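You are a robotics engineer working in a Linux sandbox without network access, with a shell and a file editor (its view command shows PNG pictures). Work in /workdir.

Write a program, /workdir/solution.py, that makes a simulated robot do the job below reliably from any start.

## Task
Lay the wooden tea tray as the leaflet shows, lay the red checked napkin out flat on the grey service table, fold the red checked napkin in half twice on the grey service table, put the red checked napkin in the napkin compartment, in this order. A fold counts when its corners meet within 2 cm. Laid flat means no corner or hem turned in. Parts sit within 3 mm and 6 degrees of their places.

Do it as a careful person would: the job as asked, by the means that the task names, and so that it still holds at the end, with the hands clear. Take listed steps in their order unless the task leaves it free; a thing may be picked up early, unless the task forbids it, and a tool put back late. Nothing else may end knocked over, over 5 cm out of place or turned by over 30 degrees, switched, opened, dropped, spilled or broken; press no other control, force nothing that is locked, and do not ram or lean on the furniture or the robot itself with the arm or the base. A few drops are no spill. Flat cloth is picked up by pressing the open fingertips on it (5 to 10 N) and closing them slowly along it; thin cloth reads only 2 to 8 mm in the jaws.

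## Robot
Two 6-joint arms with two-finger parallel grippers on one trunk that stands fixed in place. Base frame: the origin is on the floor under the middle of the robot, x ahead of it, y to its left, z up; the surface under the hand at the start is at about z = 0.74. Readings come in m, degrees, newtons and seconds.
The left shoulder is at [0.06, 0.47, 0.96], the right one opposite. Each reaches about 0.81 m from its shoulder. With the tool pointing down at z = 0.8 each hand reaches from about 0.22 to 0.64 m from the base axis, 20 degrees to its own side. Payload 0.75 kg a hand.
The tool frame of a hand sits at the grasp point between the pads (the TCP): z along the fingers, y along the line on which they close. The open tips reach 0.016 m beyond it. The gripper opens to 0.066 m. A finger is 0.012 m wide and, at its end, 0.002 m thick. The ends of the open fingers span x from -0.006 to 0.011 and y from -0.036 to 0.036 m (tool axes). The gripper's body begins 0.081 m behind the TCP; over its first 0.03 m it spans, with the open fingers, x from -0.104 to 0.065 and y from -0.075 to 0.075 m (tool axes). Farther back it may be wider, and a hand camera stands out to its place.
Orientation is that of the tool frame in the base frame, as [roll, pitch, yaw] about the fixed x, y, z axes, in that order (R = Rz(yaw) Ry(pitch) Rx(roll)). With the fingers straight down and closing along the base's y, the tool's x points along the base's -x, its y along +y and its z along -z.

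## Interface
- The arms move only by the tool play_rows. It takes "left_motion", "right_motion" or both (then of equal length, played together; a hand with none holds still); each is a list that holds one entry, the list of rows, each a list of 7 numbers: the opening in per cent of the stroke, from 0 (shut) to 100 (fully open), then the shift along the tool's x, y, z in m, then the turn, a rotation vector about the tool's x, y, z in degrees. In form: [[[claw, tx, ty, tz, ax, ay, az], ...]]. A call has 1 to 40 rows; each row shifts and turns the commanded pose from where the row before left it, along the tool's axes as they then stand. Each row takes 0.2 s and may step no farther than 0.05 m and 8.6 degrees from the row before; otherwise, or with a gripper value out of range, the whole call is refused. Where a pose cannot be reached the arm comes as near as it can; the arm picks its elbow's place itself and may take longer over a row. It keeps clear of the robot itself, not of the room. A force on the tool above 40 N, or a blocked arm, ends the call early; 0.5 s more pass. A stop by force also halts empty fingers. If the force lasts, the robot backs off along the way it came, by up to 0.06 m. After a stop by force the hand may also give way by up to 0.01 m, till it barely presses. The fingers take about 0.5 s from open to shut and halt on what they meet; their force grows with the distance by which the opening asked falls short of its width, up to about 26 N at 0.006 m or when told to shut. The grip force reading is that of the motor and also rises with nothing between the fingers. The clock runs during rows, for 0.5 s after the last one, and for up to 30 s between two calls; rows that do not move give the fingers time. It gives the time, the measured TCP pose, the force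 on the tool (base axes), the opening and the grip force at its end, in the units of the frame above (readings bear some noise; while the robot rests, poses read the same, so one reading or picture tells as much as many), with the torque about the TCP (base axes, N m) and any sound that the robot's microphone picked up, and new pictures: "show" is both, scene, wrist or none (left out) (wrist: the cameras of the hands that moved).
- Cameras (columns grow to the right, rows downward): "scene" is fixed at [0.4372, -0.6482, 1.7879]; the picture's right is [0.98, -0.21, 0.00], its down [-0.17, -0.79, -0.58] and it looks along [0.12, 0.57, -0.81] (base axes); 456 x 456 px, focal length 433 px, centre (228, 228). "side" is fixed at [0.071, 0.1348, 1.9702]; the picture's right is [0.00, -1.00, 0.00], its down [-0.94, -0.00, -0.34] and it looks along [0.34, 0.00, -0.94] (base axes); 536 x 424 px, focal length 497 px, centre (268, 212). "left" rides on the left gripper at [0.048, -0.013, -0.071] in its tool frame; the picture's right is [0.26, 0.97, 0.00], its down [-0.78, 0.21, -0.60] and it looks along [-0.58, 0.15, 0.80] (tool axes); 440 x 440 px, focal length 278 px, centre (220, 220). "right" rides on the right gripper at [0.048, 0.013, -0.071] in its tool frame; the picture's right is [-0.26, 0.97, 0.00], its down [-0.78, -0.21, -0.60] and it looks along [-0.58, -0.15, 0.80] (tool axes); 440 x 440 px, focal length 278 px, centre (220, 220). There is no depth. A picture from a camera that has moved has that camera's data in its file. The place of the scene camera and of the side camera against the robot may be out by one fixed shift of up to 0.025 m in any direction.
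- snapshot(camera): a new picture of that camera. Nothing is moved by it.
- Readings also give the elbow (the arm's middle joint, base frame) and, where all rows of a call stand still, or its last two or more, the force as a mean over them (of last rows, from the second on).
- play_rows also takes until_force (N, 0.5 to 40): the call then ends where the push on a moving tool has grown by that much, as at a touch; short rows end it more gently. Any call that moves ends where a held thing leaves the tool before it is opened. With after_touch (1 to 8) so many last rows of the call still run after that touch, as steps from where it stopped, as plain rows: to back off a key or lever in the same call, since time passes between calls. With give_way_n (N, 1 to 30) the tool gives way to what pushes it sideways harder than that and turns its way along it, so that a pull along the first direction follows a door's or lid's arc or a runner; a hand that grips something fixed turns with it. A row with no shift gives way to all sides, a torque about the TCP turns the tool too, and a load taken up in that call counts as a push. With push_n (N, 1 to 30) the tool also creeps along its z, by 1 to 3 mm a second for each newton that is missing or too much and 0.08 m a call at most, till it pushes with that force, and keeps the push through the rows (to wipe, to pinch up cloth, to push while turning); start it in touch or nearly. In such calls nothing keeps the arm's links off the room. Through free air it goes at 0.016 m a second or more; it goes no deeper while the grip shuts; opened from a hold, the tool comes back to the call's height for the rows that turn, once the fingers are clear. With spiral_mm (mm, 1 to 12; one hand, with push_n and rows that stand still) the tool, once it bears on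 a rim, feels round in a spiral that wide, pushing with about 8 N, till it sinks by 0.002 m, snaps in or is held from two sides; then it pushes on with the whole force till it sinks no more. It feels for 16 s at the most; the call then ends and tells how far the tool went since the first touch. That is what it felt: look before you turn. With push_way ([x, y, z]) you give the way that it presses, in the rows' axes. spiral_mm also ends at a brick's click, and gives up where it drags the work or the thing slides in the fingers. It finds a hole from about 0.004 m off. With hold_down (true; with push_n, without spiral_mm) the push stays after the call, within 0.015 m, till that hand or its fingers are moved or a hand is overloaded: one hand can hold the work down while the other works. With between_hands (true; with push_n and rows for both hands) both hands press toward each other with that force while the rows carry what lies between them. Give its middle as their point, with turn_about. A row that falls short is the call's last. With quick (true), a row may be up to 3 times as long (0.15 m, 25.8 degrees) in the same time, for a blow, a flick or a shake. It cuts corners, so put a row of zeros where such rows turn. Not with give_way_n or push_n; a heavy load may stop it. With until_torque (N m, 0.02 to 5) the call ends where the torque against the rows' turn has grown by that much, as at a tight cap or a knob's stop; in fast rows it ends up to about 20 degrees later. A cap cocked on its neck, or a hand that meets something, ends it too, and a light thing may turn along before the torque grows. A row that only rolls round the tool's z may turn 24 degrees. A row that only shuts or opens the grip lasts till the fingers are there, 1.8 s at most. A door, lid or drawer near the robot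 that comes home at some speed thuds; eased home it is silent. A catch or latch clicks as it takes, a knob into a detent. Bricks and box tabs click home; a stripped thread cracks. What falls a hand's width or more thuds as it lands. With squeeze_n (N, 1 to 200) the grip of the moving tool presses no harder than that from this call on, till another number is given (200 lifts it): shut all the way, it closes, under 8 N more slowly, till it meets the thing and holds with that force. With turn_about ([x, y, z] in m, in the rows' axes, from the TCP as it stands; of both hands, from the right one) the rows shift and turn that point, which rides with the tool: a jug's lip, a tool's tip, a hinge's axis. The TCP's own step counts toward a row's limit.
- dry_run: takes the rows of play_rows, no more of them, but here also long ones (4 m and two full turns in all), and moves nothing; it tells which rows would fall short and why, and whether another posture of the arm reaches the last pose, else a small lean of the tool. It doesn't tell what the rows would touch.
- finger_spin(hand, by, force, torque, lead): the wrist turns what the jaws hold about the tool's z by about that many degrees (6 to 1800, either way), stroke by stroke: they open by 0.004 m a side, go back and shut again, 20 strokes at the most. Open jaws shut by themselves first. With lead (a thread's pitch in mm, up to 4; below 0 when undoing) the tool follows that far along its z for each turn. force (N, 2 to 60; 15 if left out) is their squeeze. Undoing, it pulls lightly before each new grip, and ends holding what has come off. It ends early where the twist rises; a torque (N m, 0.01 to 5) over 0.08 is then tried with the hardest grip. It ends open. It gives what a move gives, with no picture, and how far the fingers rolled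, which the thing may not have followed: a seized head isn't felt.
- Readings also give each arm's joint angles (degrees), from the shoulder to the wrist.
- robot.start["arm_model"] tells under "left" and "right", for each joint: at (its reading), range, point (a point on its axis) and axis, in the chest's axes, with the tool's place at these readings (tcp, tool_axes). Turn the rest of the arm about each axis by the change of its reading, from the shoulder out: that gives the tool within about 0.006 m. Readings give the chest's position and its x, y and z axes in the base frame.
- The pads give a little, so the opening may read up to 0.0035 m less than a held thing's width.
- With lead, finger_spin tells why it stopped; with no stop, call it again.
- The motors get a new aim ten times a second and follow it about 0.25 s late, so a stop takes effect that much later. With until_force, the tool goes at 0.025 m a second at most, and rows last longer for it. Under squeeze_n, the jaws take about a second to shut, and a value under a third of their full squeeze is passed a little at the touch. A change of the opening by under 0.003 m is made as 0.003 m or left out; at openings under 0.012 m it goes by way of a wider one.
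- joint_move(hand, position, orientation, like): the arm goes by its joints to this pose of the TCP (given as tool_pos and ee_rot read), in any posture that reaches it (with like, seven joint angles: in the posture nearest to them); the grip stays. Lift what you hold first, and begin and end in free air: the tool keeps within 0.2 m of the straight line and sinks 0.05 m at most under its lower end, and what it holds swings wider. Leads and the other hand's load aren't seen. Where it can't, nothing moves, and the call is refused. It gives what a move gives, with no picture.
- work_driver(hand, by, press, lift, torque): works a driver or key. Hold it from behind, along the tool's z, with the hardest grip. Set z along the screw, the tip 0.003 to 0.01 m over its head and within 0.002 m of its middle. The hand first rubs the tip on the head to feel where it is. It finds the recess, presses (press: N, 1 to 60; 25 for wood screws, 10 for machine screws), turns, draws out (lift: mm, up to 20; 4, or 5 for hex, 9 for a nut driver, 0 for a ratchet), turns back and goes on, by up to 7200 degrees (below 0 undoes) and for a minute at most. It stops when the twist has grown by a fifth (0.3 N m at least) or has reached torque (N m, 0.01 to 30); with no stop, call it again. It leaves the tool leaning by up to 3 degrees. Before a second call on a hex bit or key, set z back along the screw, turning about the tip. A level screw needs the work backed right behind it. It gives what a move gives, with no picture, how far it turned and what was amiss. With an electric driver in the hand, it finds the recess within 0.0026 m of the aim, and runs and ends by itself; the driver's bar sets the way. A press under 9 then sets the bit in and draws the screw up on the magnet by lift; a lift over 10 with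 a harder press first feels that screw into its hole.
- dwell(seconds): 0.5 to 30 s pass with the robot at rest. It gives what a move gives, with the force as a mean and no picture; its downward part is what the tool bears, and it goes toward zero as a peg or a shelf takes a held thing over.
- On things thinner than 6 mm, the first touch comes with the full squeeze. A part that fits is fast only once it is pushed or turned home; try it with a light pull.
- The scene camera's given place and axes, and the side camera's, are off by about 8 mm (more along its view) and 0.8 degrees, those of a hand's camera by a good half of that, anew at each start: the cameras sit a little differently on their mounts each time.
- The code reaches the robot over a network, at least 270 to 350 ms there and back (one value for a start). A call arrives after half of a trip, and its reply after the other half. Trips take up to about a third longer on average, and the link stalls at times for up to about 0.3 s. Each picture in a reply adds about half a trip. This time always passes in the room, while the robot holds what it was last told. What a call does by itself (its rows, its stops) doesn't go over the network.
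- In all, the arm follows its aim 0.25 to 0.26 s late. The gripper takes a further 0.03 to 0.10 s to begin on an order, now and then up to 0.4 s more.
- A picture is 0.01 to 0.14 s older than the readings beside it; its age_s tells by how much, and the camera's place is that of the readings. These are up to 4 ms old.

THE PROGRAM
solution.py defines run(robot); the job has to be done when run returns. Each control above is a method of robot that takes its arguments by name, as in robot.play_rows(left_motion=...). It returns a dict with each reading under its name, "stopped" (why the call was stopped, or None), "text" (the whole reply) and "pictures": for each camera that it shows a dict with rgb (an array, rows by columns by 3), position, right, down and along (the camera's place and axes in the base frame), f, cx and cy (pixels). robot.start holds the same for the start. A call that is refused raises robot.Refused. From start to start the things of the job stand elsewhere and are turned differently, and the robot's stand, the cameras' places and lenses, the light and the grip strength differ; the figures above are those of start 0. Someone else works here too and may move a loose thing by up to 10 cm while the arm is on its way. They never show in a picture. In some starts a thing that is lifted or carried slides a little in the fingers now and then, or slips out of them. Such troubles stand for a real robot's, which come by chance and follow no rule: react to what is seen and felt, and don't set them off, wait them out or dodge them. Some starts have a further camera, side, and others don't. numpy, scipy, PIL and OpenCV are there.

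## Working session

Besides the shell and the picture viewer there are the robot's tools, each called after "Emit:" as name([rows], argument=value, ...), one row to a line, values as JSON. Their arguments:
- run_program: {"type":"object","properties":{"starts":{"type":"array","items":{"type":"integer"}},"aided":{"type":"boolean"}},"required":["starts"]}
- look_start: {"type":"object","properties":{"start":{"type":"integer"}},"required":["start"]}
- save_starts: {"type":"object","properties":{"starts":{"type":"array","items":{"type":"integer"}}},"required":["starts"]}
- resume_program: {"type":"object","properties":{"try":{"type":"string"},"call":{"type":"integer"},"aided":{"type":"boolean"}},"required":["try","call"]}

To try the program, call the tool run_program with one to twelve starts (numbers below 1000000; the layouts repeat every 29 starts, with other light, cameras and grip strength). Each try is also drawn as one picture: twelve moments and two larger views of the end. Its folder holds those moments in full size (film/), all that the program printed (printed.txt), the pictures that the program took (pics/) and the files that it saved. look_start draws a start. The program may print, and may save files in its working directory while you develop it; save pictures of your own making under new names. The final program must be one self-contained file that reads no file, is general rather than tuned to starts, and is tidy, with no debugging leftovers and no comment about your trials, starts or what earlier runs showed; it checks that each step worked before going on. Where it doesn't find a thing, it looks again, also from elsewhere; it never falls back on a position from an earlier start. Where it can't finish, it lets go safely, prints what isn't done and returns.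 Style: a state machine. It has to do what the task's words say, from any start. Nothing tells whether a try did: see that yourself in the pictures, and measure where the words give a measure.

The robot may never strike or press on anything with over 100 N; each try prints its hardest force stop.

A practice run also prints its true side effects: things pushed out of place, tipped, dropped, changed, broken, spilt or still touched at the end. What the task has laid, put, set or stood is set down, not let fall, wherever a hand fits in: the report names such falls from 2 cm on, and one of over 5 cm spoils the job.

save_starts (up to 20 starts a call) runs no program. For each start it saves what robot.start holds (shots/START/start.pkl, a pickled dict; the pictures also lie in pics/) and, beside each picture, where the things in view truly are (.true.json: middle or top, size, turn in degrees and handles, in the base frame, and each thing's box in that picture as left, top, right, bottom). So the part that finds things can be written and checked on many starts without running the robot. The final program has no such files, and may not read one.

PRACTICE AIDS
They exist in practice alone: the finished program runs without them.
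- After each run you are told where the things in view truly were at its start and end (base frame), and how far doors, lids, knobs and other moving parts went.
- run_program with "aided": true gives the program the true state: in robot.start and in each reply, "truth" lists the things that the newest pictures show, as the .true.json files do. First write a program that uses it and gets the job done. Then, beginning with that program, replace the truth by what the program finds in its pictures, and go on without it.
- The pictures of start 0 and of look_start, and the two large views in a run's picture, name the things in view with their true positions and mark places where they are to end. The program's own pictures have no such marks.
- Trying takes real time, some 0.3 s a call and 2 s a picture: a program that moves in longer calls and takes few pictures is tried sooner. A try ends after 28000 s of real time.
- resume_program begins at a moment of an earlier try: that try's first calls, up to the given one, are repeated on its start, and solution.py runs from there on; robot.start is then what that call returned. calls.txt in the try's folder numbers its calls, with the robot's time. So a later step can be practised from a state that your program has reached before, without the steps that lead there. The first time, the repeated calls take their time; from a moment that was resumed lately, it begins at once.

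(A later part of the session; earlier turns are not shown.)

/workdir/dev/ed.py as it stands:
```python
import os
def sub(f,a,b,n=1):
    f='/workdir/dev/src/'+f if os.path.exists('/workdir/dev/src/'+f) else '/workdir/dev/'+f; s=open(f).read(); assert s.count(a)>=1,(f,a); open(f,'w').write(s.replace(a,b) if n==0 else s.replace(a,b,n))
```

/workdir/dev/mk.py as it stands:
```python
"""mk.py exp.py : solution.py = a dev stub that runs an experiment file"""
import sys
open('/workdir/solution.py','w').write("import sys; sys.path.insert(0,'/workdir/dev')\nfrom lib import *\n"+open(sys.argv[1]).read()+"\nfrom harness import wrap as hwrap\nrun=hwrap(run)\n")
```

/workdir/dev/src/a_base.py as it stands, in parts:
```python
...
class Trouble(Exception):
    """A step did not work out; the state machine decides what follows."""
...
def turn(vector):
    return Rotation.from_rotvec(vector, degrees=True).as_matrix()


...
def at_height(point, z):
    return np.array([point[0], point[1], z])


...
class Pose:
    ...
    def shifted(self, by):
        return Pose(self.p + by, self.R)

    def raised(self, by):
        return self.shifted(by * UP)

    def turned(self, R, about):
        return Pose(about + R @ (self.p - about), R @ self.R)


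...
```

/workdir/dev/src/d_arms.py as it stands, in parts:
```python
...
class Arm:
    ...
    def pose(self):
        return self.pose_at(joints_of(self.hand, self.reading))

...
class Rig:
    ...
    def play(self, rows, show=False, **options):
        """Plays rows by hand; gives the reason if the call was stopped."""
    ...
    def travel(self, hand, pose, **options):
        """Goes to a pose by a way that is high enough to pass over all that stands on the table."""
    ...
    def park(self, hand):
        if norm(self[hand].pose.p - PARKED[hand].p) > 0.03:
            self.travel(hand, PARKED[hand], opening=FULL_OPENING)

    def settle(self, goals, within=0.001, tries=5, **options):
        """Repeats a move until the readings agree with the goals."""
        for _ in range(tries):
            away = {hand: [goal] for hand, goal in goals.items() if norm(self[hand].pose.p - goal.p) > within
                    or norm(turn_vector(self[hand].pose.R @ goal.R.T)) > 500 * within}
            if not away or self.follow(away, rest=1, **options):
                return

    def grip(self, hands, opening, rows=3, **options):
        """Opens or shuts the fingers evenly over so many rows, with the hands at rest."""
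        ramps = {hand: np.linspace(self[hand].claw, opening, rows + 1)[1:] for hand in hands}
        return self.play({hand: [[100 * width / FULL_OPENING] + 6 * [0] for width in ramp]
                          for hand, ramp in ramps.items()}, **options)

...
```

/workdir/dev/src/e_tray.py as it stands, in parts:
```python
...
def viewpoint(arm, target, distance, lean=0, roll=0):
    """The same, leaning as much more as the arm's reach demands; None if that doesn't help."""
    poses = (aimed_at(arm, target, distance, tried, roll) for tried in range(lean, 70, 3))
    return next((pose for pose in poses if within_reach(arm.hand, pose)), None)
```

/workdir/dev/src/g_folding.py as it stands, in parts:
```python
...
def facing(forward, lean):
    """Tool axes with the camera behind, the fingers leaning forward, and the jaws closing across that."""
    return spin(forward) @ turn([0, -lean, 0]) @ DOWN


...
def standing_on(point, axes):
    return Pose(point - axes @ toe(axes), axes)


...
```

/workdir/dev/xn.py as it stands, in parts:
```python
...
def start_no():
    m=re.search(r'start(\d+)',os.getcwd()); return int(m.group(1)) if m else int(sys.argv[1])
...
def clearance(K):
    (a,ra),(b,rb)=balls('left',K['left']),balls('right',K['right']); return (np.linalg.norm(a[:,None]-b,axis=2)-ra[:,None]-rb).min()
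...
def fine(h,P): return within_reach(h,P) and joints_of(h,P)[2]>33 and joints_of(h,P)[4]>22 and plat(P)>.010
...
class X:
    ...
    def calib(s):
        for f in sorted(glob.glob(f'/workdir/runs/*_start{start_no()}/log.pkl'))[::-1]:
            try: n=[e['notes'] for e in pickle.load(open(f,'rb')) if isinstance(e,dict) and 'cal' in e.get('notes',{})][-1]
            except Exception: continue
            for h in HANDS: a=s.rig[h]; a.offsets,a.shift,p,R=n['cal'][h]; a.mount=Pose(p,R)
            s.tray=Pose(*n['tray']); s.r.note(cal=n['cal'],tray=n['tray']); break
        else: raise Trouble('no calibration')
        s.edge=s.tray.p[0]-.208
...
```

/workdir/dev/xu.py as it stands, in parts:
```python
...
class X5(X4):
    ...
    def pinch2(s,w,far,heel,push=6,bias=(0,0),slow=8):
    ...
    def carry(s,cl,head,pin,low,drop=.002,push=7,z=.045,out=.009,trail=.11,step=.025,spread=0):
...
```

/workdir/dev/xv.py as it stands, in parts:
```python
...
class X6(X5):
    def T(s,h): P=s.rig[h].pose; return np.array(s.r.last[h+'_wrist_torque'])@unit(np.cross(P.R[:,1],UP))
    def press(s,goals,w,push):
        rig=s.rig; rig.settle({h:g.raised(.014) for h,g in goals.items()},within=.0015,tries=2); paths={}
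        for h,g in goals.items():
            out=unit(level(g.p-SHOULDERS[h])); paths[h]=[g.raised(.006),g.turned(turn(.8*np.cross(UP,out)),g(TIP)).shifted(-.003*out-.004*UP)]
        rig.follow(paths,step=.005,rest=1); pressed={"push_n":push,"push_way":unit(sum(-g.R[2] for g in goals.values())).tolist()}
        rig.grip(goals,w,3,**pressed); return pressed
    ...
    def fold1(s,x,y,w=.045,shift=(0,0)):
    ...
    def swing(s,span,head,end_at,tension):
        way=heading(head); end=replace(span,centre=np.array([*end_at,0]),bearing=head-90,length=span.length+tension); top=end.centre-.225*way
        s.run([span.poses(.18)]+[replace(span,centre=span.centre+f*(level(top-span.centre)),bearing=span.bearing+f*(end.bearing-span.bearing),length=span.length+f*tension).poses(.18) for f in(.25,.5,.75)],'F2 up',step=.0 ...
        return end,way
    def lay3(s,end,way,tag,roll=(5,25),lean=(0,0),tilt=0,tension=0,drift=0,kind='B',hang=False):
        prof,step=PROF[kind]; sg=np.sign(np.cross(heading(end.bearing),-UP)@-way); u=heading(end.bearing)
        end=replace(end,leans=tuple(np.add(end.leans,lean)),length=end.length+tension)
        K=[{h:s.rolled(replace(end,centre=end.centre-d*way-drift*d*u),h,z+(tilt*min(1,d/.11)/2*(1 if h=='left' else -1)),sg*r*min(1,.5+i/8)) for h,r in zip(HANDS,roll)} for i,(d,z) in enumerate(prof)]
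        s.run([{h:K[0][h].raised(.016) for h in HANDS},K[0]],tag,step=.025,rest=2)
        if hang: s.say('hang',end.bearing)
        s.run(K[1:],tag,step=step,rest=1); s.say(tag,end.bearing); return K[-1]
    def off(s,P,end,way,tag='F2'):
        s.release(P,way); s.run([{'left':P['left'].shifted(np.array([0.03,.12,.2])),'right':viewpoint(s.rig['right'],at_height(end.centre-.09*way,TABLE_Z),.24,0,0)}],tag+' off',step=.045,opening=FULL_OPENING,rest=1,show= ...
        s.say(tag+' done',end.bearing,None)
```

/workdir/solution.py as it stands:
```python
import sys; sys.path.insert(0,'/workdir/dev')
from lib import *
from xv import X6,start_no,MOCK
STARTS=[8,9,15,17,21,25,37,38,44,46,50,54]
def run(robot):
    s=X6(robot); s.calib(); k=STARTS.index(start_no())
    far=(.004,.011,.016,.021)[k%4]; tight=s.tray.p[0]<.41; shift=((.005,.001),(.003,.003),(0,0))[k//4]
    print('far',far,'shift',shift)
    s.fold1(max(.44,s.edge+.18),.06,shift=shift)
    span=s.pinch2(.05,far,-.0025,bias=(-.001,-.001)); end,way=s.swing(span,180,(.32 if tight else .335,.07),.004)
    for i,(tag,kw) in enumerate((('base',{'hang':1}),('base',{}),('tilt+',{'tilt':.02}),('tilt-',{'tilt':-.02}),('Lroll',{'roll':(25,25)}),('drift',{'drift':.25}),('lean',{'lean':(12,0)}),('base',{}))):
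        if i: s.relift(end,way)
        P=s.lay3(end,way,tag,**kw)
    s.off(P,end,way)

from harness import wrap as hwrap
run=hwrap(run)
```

```bash
cd /workdir/dev; cat >> xv.py <<'E'
    def square(s,anchor,flat,depth=.03,tag='sq'):
        rig=s.rig; s.r.tag=tag; C=s.C() if not MOCK else np.array([[.47,0,.74]]*4); p=np.array([C[:,0].min()-.012,C[:,1].min()-.014,TABLE_Z]); w=0 if flat else .03
        if not flat: p=p-w/2*EX
        def make(q,l): return standing_on(q,facing(0,l*.7)).turned(turn(l*.7*EX),q) if flat else standing_on(q,facing(90,l))
        l=next(l for l in range(16 if anchor else 4,50,2) if all(fine('right',P) for P in(make(p,l).raised(.03),make(p+(depth+.02)*Y,l))))
        G=make(p,l)
        if anchor:
            q=np.array([C[:,0].min()-.035,C[:,1].mean()+.135,TABLE_Z+.004]); A=standing_on(q,facing(-90,22))
            print('  anchor clr',round(clearance({'left':A,'right':G.shifted((depth+.014)*Y)})*1000))
            rig.travel('left',A.raised(.04),opening=.03,rest=1); pr=s.press({'left':A},.03,5); rig.grip(['left'],.03,1,hold_down=True,**pr)
        rig.travel('right',G.raised(.04),opening=w,rest=1); rig.settle({'right':G.raised(.012)},within=.002,tries=1)
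        rig.go('right',G.raised(-.004),step=.005,rest=1); pr={'push_n':3,'push_way':(-G.R[2]).tolist()}; rig.grip(['right'],w,2,**pr); p0=rig['right'].pose(TIP)
        d=rig['right'].pose.R.T@Y*(depth+.018)/8; c=100*w/FULL_OPENING; st=rig.play({'right':[[c,*d,0,0,0]]*8+[[c]+6*[0]]},**pr)
        print('  swept',mm(rig['right'].pose(TIP)-p0),'lean',l,st or '','moved',mm(s.C()[:,1]-C[:,1]) if s.say(tag+' in',90) is None else '')
        P=rig['right'].pose; rig.go('right',P.shifted(-.01*Y+.008*UP),P.shifted(-.03*Y+.06*UP),step=.01); s.say(tag+' out',90)
        if anchor: rig.go('left',A.raised(.02),A.raised(.15),step=.02); rig.park('left')
        rig.travel('right',viewpoint(rig['right'],at_height(C.mean(0)+[-.05,.08,0],TABLE_Z),.24,0,0),opening=FULL_OPENING,rest=1,show=True); s.say(tag+' done',90,None); print('  moved',mm(s.C()[:,1]-C[:,1]))
E
cat > e3.py <<'E'
from xv import X6,start_no,MOCK
STARTS=[8,9,15,17,21,25,37,38,44,46,50,54]
def run(robot):
    s=X6(robot); s.calib(); k=STARTS.index(start_no())
    far=(.007,.014,.018)[k%3]; tight=s.tray.p[0]<.41; anchor=k%2; flat=(k//2)%2
    print('far',far,'anchor',anchor,'flat',flat)
    s.fold1(max(.44,s.edge+.18),.06)
    span=s.pinch2(.05,far,-.0015,bias=(.001,-.001)); end,way=s.swing(span,180,(.32 if tight else .335,.07),.002)
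    s.off(s.lay3(end,way,'lay',tilt=.02),end,way); s.rig.park('left')
    s.square(anchor,flat)
    s.carry(replace(end,centre=np.array([end.centre[0],s.N()['centre'][1],0])),180,.026,.015)
E
python3 mk.py e3.py; for s in 8 9 15 17; do python3 mock.py $s; grep -e anchor -e swept -e '!' -e Error -e Trouble /tmp/mock/out.txt | cut -c1-160; done
```

```text
  in box 115,386 t 268 | real 1
calls 63 time 127.8
far 0.007 anchor 0 flat 0
  swept 3,48,1 lean 22  moved 235,-87,-69,253
  in box 71,319 t 268 | real 1
calls 74 time 151.79999999999995
far 0.014 anchor 1 flat 0
  anchor clr -27
  swept 5,48,2 lean 22  moved 186,-126,-52,261
  in box 99,326 t 268 | real 1
calls 67 time 137.39999999999998
far 0.018 anchor 0 flat 1
  swept 5,47,1 lean 20  moved 196,-119,-53,262
  in box 42,357 t 269 | real 1
calls 70 time 147.59999999999997
far 0.007 anchor 1 flat 1
  anchor clr -3
  swept 2,47,0 lean 20  moved 225,-88,-14,299
```

```bash
cd /workdir/dev; python3 - <<'E'
from ed import sub
sub('xv.py',"A=standing_on(q,facing(-90,22))","A=next((A for A in(standing_on(q,facing(90,-a)) for a in range(6,40,2)) if clearance({'left':A,'right':G.shifted((depth+.016)*Y)})>.018 and clearance({'left':A,'right':G.raised(.04)})>.018 and fine('left',A)),None)\n            if A is None: raise Trouble('no anchor')")
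sub('xv.py',"range(16 if anchor else 4,50,2)","range(28 if anchor else 4,50,2)")
E
python3 mk.py e3.py; for s in 9 17 25; do python3 mock.py $s; grep -e anchor -e swept -e '!' -e Error -e Trouble /tmp/mock/out.txt | cut -c1-160; done
```

```text
  in box 71,319 t 268 | real 1
calls 74 time 151.79999999999995
far 0.014 anchor 1 flat 0
  anchor clr 21
  swept 5,48,2 lean 28  moved 186,-126,-52,261
  in box 42,357 t 269 | real 1
calls 70 time 147.59999999999997
far 0.007 anchor 1 flat 1
  anchor clr 21
  swept 2,47,1 lean 28  moved 225,-88,-14,299
  in box 100,347 t 268 | real 1
calls 74 time 150.79999999999998
far 0.018 anchor 1 flat 0
  anchor clr 21
  swept 5,48,1 lean 28  moved 285,-33,-100,217
```

Emit:
run_program(starts=[8,9,15,17,21,25,37,38,44,46,50,54], aided=true)

```text
start 8: the program ran to its end; ended at 148 s after 64 calls; force stops 0; side effects: none; picture: runs/031_start8/film.png
truly, at the start (base frame, m): small steel teapot middle [0.56, 0.443, 0.78], turned 32.0 degrees; tea infuser middle [0.292, 0.388, 0.764], turned -69.0 degrees; teapot lid middle [0.387, 0.442, 0.755], turned -68.0 degrees; clay cup middle [0.42, 0.318, 0.771], turned -158.0 degrees; red checked napkin middle [0.433, 0.08, 0.741], its own corners [[0.254, 0.235, 0.741], [0.279, -0.087, 0.741], [0.601, -0.069, 0.744], [0.576, 0.253, 0.741]], 100% lying open; grey service table top [0.52, 0.04, 0.74], turned -90.0 degrees; napkin compartment top [0.319, -0.305, 0.746], turned -90.0 degrees; wooden tea tray middle [0.388, -0.305, 0.753], turned -90.0 degrees
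truly, at the end (base frame, m): small steel teapot middle [0.56, 0.443, 0.78], turned 32.0 degrees; tea infuser middle [0.292, 0.388, 0.764], turned -69.0 degrees; teapot lid middle [0.387, 0.442, 0.755], turned -68.0 degrees; clay cup middle [0.42, 0.318, 0.771], turned -158.0 degrees; red checked napkin middle [0.321, -0.293, 0.753], its own corners [[0.392, -0.214, 0.747], [0.379, -0.216, 0.75], [0.38, -0.205, 0.749], [0.385, -0.206, 0.747]], 28% lying open; grey service table top [0.52, 0.04, 0.74], turned -90.0 degrees; napkin compartment top [0.319, -0.305, 0.746], turned -90.0 degrees; wooden tea tray middle [0.388, -0.305, 0.753], turned -90.0 degrees
  in box 3,13 t 269 | real 712

start 9: the program ran to its end; ended at 165 s after 69 calls; force stops 0; side effects: none; picture: runs/031_start9/film.png
truly, at the start (base frame, m): small steel teapot middle [0.533, 0.534, 0.78], turned -125.0 degrees; tea infuser middle [0.425, 0.307, 0.764], turned 35.0 degrees; teapot lid middle [0.285, 0.337, 0.755], turned 0.0 degrees; clay cup middle [0.36, 0.516, 0.771], turned 153.0 degrees; red checked napkin middle [0.439, 0.065, 0.74], its own corners [[0.236, 0.186, 0.741], [0.317, -0.126, 0.741], [0.631, -0.052, 0.741], [0.55, 0.261, 0.741]], 100% lying open; grey service table top [0.57, 0.09, 0.74], turned -90.0 degrees; napkin compartment top [0.369, -0.255, 0.746], turned -90.0 degrees; wooden tea tray middle [0.438, -0.255, 0.753], turned -90.0 degrees
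truly, at the end (base frame, m): small steel teapot middle [0.533, 0.534, 0.78], turned -125.0 degrees; tea infuser middle [0.425, 0.307, 0.764], turned 35.0 degrees; teapot lid middle [0.285, 0.337, 0.755], turned 0.0 degrees; clay cup middle [0.36, 0.516, 0.771], turned 153.0 degrees; red checked napkin middle [0.365, -0.243, 0.749], its own corners [[0.456, -0.184, 0.747], [0.435, -0.179, 0.75], [0.438, -0.162, 0.748], [0.448, -0.165, 0.747]], 28% lying open; grey service table top [0.57, 0.09, 0.74], turned -90.0 degrees; napkin compartment top [0.369, -0.255, 0.746], turned -90.0 degrees; wooden tea tray middle [0.438, -0.255, 0.753], turned -90.0 degrees
  in box -3,11 t 268 | real 831

start 15: the program ran to its end; ended at 175 s after 82 calls; force stops 0; side effects: none; picture: runs/031_start15/film.png
truly, at the start (base frame, m): small steel teapot middle [0.591, 0.38, 0.78], turned -140.0 degrees; tea infuser middle [0.345, 0.328, 0.764], turned -103.0 degrees; teapot lid middle [0.457, 0.404, 0.755], turned -177.0 degrees; clay cup middle [0.439, 0.546, 0.771], turned 44.0 degrees; red checked napkin middle [0.467, 0.069, 0.74], its own corners [[0.267, 0.196, 0.741], [0.339, -0.119, 0.741], [0.655, -0.053, 0.746], [0.583, 0.262, 0.741]], 100% lying open; grey service table top [0.57, 0.09, 0.74], turned -90.0 degrees; napkin compartment top [0.369, -0.255, 0.746], turned -90.0 degrees; wooden tea tray middle [0.438, -0.255, 0.753], turned -90.0 degrees
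truly, at the end (base frame, m): small steel teapot middle [0.591, 0.38, 0.78], turned -140.0 degrees; tea infuser middle [0.345, 0.328, 0.764], turned -103.0 degrees; teapot lid middle [0.457, 0.404, 0.755], turned -177.0 degrees; clay cup middle [0.439, 0.546, 0.771], turned 44.0 degrees; red checked napkin middle [0.377, -0.235, 0.751], its own corners [[0.445, -0.143, 0.747], [0.435, -0.181, 0.75], [0.43, -0.14, 0.766], [0.435, -0.14, 0.755]], 28% lying open; grey service table top [0.57, 0.09, 0.74], turned -90.0 degrees; napkin compartment top [0.369, -0.255, 0.746], turned -90.0 degrees; wooden tea tray middle [0.438, -0.255, 0.753], turned -90.0 degrees; tea tray leaflet middle [0.745, -0.227, 0.873], turned -87.0 degrees
  in box 9,22 t 269 | real 804

start 17: the program ran to its end; ended at 175 s after 75 calls; force stops 0; side effects: none; picture: runs/031_start17/film.png
truly, at the start (base frame, m): small steel teapot middle [0.604, 0.325, 0.78], turned -82.0 degrees; tea infuser middle [0.387, 0.353, 0.764], turned -89.0 degrees; teapot lid middle [0.368, 0.518, 0.755], turned 15.0 degrees; clay cup middle [0.497, 0.596, 0.771], turned 27.0 degrees; red checked napkin middle [0.412, 0.103, 0.74], its own corners [[0.209, 0.225, 0.74], [0.289, -0.088, 0.741], [0.604, -0.014, 0.741], [0.523, 0.299, 0.741]], 100% lying open; grey service table top [0.57, 0.09, 0.74], turned -90.0 degrees; napkin compartment top [0.369, -0.255, 0.746], turned -90.0 degrees; wooden tea tray middle [0.438, -0.255, 0.753], turned -90.0 degrees
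truly, at the end (base frame, m): small steel teapot middle [0.604, 0.325, 0.78], turned -82.0 degrees; tea infuser middle [0.387, 0.353, 0.764], turned -89.0 degrees; teapot lid middle [0.368, 0.518, 0.755], turned 15.0 degrees; clay cup middle [0.497, 0.596, 0.771], turned 27.0 degrees; red checked napkin middle [0.368, -0.249, 0.751], its own corners [[0.442, -0.178, 0.747], [0.446, -0.181, 0.749], [0.434, -0.167, 0.748], [0.441, -0.171, 0.747]], 27% lying open; grey service table top [0.57, 0.09, 0.74], turned -90.0 degrees; napkin compartment top [0.369, -0.255, 0.746], turned -90.0 degrees; wooden tea tray middle [0.438, -0.255, 0.753], turned -90.0 degrees
  in box -2,5 t 268 | real 828

start 21: the program ran to its end; ended at 146 s after 63 calls; force stops 0; side effects: none; picture: runs/031_start21/film.png
truly, at the start (base frame, m): small steel teapot middle [0.552, 0.508, 0.78], turned -7.0 degrees; tea infuser middle [0.471, 0.34, 0.764], turned 47.0 degrees; teapot lid middle [0.632, 0.29, 0.755], turned 68.0 degrees; clay cup middle [0.289, 0.48, 0.771], turned 123.0 degrees; red checked napkin middle [0.453, 0.127, 0.74], its own corners [[0.279, 0.287, 0.741], [0.294, -0.035, 0.741], [0.617, -0.027, 0.741], [0.602, 0.296, 0.741]], 100% lying open; grey service table top [0.57, 0.09, 0.74], turned -90.0 degrees; napkin compartment top [0.369, -0.255, 0.746], turned -90.0 degrees; wooden tea tray middle [0.438, -0.255, 0.753], turned -90.0 degrees
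truly, at the end (base frame, m): small steel teapot middle [0.552, 0.508, 0.78], turned -7.0 degrees; tea infuser middle [0.471, 0.34, 0.764], turned 47.0 degrees; teapot lid middle [0.632, 0.29, 0.755], turned 68.0 degrees; clay cup middle [0.289, 0.48, 0.771], turned 123.0 degrees; red checked napkin middle [0.363, -0.251, 0.754], its own corners [[0.417, -0.213, 0.746], [0.419, -0.159, 0.748], [0.437, -0.142, 0.747], [0.41, -0.166, 0.746]], 30% lying open; grey service table top [0.57, 0.09, 0.74], turned -90.0 degrees; napkin compartment top [0.369, -0.255, 0.746], turned -90.0 degrees; wooden tea tray middle [0.438, -0.255, 0.753], turned -90.0 degrees
  in box -7,6 t 269 | real 651

start 25: the program ran to its end; ended at 169 s after 72 calls; force stops 0; side effects: none; picture: runs/031_start25/film.png
truly, at the start (base frame, m): small steel teapot middle [0.621, 0.435, 0.78], turned 65.0 degrees; tea infuser middle [0.486, 0.322, 0.764], turned 172.0 degrees; teapot lid middle [0.316, 0.312, 0.755], turned 99.0 degrees; clay cup middle [0.493, 0.578, 0.771], turned -99.0 degrees; red checked napkin middle [0.468, 0.088, 0.74], its own corners [[0.337, 0.285, 0.741], [0.276, -0.033, 0.741], [0.592, -0.1, 0.741], [0.653, 0.217, 0.741]], 100% lying open; grey service table top [0.57, 0.09, 0.74], turned -90.0 degrees; napkin compartment top [0.369, -0.255, 0.746], turned -90.0 degrees; wooden tea tray middle [0.438, -0.255, 0.753], turned -90.0 degrees
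truly, at the end (base frame, m): small steel teapot middle [0.621, 0.435, 0.78], turned 65.0 degrees; tea infuser middle [0.486, 0.322, 0.764], turned 172.0 degrees; teapot lid middle [0.316, 0.312, 0.755], turned 99.0 degrees; clay cup middle [0.493, 0.578, 0.771], turned -99.0 degrees; red checked napkin middle [0.371, -0.248, 0.749], its own corners [[0.455, -0.176, 0.747], [0.435, -0.174, 0.75], [0.436, -0.162, 0.748], [0.449, -0.166, 0.747]], 28% lying open; grey service table top [0.57, 0.09, 0.74], turned -90.0 degrees; napkin compartment top [0.369, -0.255, 0.746], turned -90.0 degrees; wooden tea tray middle [0.438, -0.255, 0.753], turned -90.0 degrees
  in box 3,11 t 269 | real 773

start 37: the program ran to its end; ended at 31 s after 12 calls; force stops 0; side effects: bt napkin is still touched; picture: runs/031_start37/film.png
truly, at the start (base frame, m): small steel teapot middle [0.56, 0.443, 0.78], turned 32.0 degrees; tea infuser middle [0.292, 0.388, 0.764], turned -69.0 degrees; teapot lid middle [0.387, 0.442, 0.755], turned -68.0 degrees; clay cup middle [0.42, 0.318, 0.771], turned -158.0 degrees; red checked napkin middle [0.433, 0.08, 0.741], its own corners [[0.254, 0.235, 0.741], [0.279, -0.087, 0.741], [0.601, -0.069, 0.744], [0.576, 0.253, 0.741]], 100% lying open; grey service table top [0.52, 0.04, 0.74], turned -90.0 degrees; napkin compartment top [0.319, -0.305, 0.746], turned -90.0 degrees; wooden tea tray middle [0.388, -0.305, 0.753], turned -90.0 degrees
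truly, at the end (base frame, m): small steel teapot middle [0.56, 0.443, 0.78], turned 32.0 degrees; tea infuser middle [0.292, 0.388, 0.764], turned -69.0 degrees; teapot lid middle [0.387, 0.442, 0.755], turned -68.0 degrees; clay cup middle [0.42, 0.318, 0.771], turned -158.0 degrees; red checked napkin middle [0.442, 0.072, 0.743], its own corners [[0.28, 0.235, 0.741], [0.298, -0.089, 0.741], [0.581, -0.09, 0.741], [0.589, 0.233, 0.741]], 95% lying open; grey service table top [0.52, 0.04, 0.74], turned -90.0 degrees; napkin compartment top [0.319, -0.305, 0.746], turned -90.0 degrees; wooden tea tray middle [0.388, -0.305, 0.753], turned -90.0 degrees; tea tray leaflet middle [0.704, -0.167, 0.873], turned -83.0 degrees
Traceback (most recent call last):
  File "/workdir/dev/harness.py", line 27, in run
    try: fn(r)
         ~~^^^
  File "solution.py", line 9, in run
    s.fold1(max(.44,s.edge+.18),.06)
    ~~~~~~~^^^^^^^^^^^^^^^^^^^^^^^^^
  File "/workdir/dev/xv.py", line 48, in fold1
    if min(rig[h].opening for h in HANDS)<.0007: raise Trouble('no pinch')
                                                 ^^^^^^^^^^^^^^^^^^^^^^^^^
lib.Trouble: no pinch
lib.Trouble: no pinch | real 95

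start 38: the program ran to its end; ended at 180 s after 79 calls; force stops 0; side effects: none; picture: runs/031_start38/film.png
truly, at the start (base frame, m): small steel teapot middle [0.533, 0.534, 0.78], turned -125.0 degrees; tea infuser middle [0.425, 0.307, 0.764], turned 35.0 degrees; teapot lid middle [0.285, 0.337, 0.755], turned 0.0 degrees; clay cup middle [0.36, 0.516, 0.771], turned 153.0 degrees; red checked napkin middle [0.439, 0.065, 0.74], its own corners [[0.236, 0.186, 0.741], [0.317, -0.126, 0.741], [0.631, -0.052, 0.741], [0.55, 0.261, 0.741]], 100% lying open; grey service table top [0.57, 0.09, 0.74], turned -90.0 degrees; napkin compartment top [0.369, -0.255, 0.746], turned -90.0 degrees; wooden tea tray middle [0.438, -0.255, 0.753], turned -90.0 degrees
truly, at the end (base frame, m): small steel teapot middle [0.533, 0.534, 0.78], turned -125.0 degrees; tea infuser middle [0.425, 0.307, 0.764], turned 35.0 degrees; teapot lid middle [0.285, 0.337, 0.755], turned 0.0 degrees; clay cup middle [0.36, 0.516, 0.771], turned 153.0 degrees; red checked napkin middle [0.372, -0.249, 0.749], its own corners [[0.447, -0.177, 0.747], [0.454, -0.191, 0.748], [0.451, -0.163, 0.747], [0.434, -0.166, 0.747]], 29% lying open; grey service table top [0.57, 0.09, 0.74], turned -90.0 degrees; napkin compartment top [0.369, -0.255, 0.746], turned -90.0 degrees; wooden tea tray middle [0.438, -0.255, 0.753], turned -90.0 degrees
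  in box 2,6 t 269 | real 888

start 44: the program ran to its end; ended at 158 s after 69 calls; force stops 0; side effects: none; picture: runs/031_start44/film.png
truly, at the start (base frame, m): small steel teapot middle [0.591, 0.38, 0.78], turned -140.0 degrees; tea infuser middle [0.345, 0.328, 0.764], turned -103.0 degrees; teapot lid middle [0.457, 0.404, 0.755], turned -177.0 degrees; clay cup middle [0.439, 0.546, 0.771], turned 44.0 degrees; red checked napkin middle [0.467, 0.069, 0.74], its own corners [[0.267, 0.196, 0.741], [0.339, -0.119, 0.741], [0.655, -0.053, 0.746], [0.583, 0.262, 0.741]], 100% lying open; grey service table top [0.57, 0.09, 0.74], turned -90.0 degrees; napkin compartment top [0.369, -0.255, 0.746], turned -90.0 degrees; wooden tea tray middle [0.438, -0.255, 0.753], turned -90.0 degrees
truly, at the end (base frame, m): small steel teapot middle [0.591, 0.38, 0.78], turned -140.0 degrees; tea infuser middle [0.345, 0.328, 0.764], turned -103.0 degrees; teapot lid middle [0.457, 0.404, 0.755], turned -177.0 degrees; clay cup middle [0.439, 0.546, 0.771], turned 44.0 degrees; red checked napkin middle [0.372, -0.247, 0.749], its own corners [[0.457, -0.176, 0.747], [0.446, -0.179, 0.75], [0.447, -0.167, 0.748], [0.452, -0.17, 0.747]], 28% lying open; grey service table top [0.57, 0.09, 0.74], turned -90.0 degrees; napkin compartment top [0.369, -0.255, 0.746], turned -90.0 degrees; wooden tea tray middle [0.438, -0.255, 0.753], turned -90.0 degrees; tea tray leaflet middle [0.745, -0.227, 0.873], turned -87.0 degrees
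  in box 3,10 t 269 | real 726

start 46: the program ran to its end; ended at 194 s after 81 calls; force stops 0; side effects: none; picture: runs/031_start46/film.png
truly, at the start (base frame, m): small steel teapot middle [0.604, 0.325, 0.78], turned -82.0 degrees; tea infuser middle [0.387, 0.353, 0.764], turned -89.0 degrees; teapot lid middle [0.368, 0.518, 0.755], turned 15.0 degrees; clay cup middle [0.497, 0.596, 0.771], turned 27.0 degrees; red checked napkin middle [0.412, 0.103, 0.74], its own corners [[0.209, 0.225, 0.74], [0.289, -0.088, 0.741], [0.604, -0.014, 0.741], [0.523, 0.299, 0.741]], 100% lying open; grey service table top [0.57, 0.09, 0.74], turned -90.0 degrees; napkin compartment top [0.369, -0.255, 0.746], turned -90.0 degrees; wooden tea tray middle [0.438, -0.255, 0.753], turned -90.0 degrees
truly, at the end (base frame, m): small steel teapot middle [0.604, 0.325, 0.78], turned -82.0 degrees; tea infuser middle [0.387, 0.353, 0.764], turned -89.0 degrees; teapot lid middle [0.368, 0.518, 0.755], turned 15.0 degrees; clay cup middle [0.497, 0.596, 0.771], turned 27.0 degrees; red checked napkin middle [0.362, -0.26, 0.749], its own corners [[0.443, -0.183, 0.747], [0.424, -0.178, 0.75], [0.424, -0.179, 0.749], [0.433, -0.177, 0.747]], 28% lying open; grey service table top [0.57, 0.09, 0.74], turned -90.0 degrees; napkin compartment top [0.369, -0.255, 0.746], turned -90.0 degrees; wooden tea tray middle [0.438, -0.255, 0.753], turned -90.0 degrees
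  in box -9,-7 t 268 | real 906

start 50: the program ran to its end; ended at 143 s after 63 calls; force stops 0; side effects: none; picture: runs/031_start50/film.png
truly, at the start (base frame, m): small steel teapot middle [0.552, 0.508, 0.78], turned -7.0 degrees; tea infuser middle [0.471, 0.34, 0.764], turned 47.0 degrees; teapot lid middle [0.632, 0.29, 0.755], turned 68.0 degrees; clay cup middle [0.289, 0.48, 0.771], turned 123.0 degrees; red checked napkin middle [0.453, 0.127, 0.74], its own corners [[0.279, 0.287, 0.741], [0.294, -0.035, 0.741], [0.617, -0.027, 0.741], [0.602, 0.296, 0.741]], 100% lying open; grey service table top [0.57, 0.09, 0.74], turned -90.0 degrees; napkin compartment top [0.369, -0.255, 0.746], turned -90.0 degrees; wooden tea tray middle [0.438, -0.255, 0.753], turned -90.0 degrees; tea tray leaflet middle [0.768, 0.002, 0.873], turned -86.0 degrees
truly, at the end (base frame, m): small steel teapot middle [0.552, 0.508, 0.78], turned -7.0 degrees; tea infuser middle [0.471, 0.34, 0.764], turned 47.0 degrees; teapot lid middle [0.632, 0.29, 0.755], turned 68.0 degrees; clay cup middle [0.289, 0.48, 0.771], turned 123.0 degrees; red checked napkin middle [0.371, -0.247, 0.749], its own corners [[0.456, -0.178, 0.747], [0.444, -0.176, 0.75], [0.442, -0.165, 0.748], [0.451, -0.171, 0.747]], 29% lying open; grey service table top [0.57, 0.09, 0.74], turned -90.0 degrees; napkin compartment top [0.369, -0.255, 0.746], turned -90.0 degrees; wooden tea tray middle [0.438, -0.255, 0.753], turned -90.0 degrees
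  in box 0,10 t 269 | real 655

start 54: the program ran to its end; ended at 205 s after 89 calls; force stops 0; side effects: none; picture: runs/031_start54/film.png
truly, at the start (base frame, m): small steel teapot middle [0.621, 0.435, 0.78], turned 65.0 degrees; tea infuser middle [0.486, 0.322, 0.764], turned 172.0 degrees; teapot lid middle [0.316, 0.312, 0.755], turned 99.0 degrees; clay cup middle [0.493, 0.578, 0.771], turned -99.0 degrees; red checked napkin middle [0.468, 0.088, 0.74], its own corners [[0.337, 0.285, 0.741], [0.276, -0.033, 0.741], [0.592, -0.1, 0.741], [0.653, 0.217, 0.741]], 100% lying open; grey service table top [0.57, 0.09, 0.74], turned -90.0 degrees; napkin compartment top [0.369, -0.255, 0.746], turned -90.0 degrees; wooden tea tray middle [0.438, -0.255, 0.753], turned -90.0 degrees
truly, at the end (base frame, m): small steel teapot middle [0.621, 0.435, 0.78], turned 65.0 degrees; tea infuser middle [0.486, 0.322, 0.764], turned 172.0 degrees; teapot lid middle [0.316, 0.312, 0.755], turned 99.0 degrees; clay cup middle [0.493, 0.578, 0.771], turned -99.0 degrees; red checked napkin middle [0.368, -0.255, 0.749], its own corners [[0.433, -0.169, 0.747], [0.418, -0.168, 0.75], [0.417, -0.16, 0.748], [0.429, -0.162, 0.747]], 28% lying open; grey service table top [0.57, 0.09, 0.74], turned -90.0 degrees; napkin compartment top [0.369, -0.255, 0.746], turned -90.0 degrees; wooden tea tray middle [0.438, -0.255, 0.753], turned -90.0 degrees
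  in box 0,4 t 269 | real 884
```

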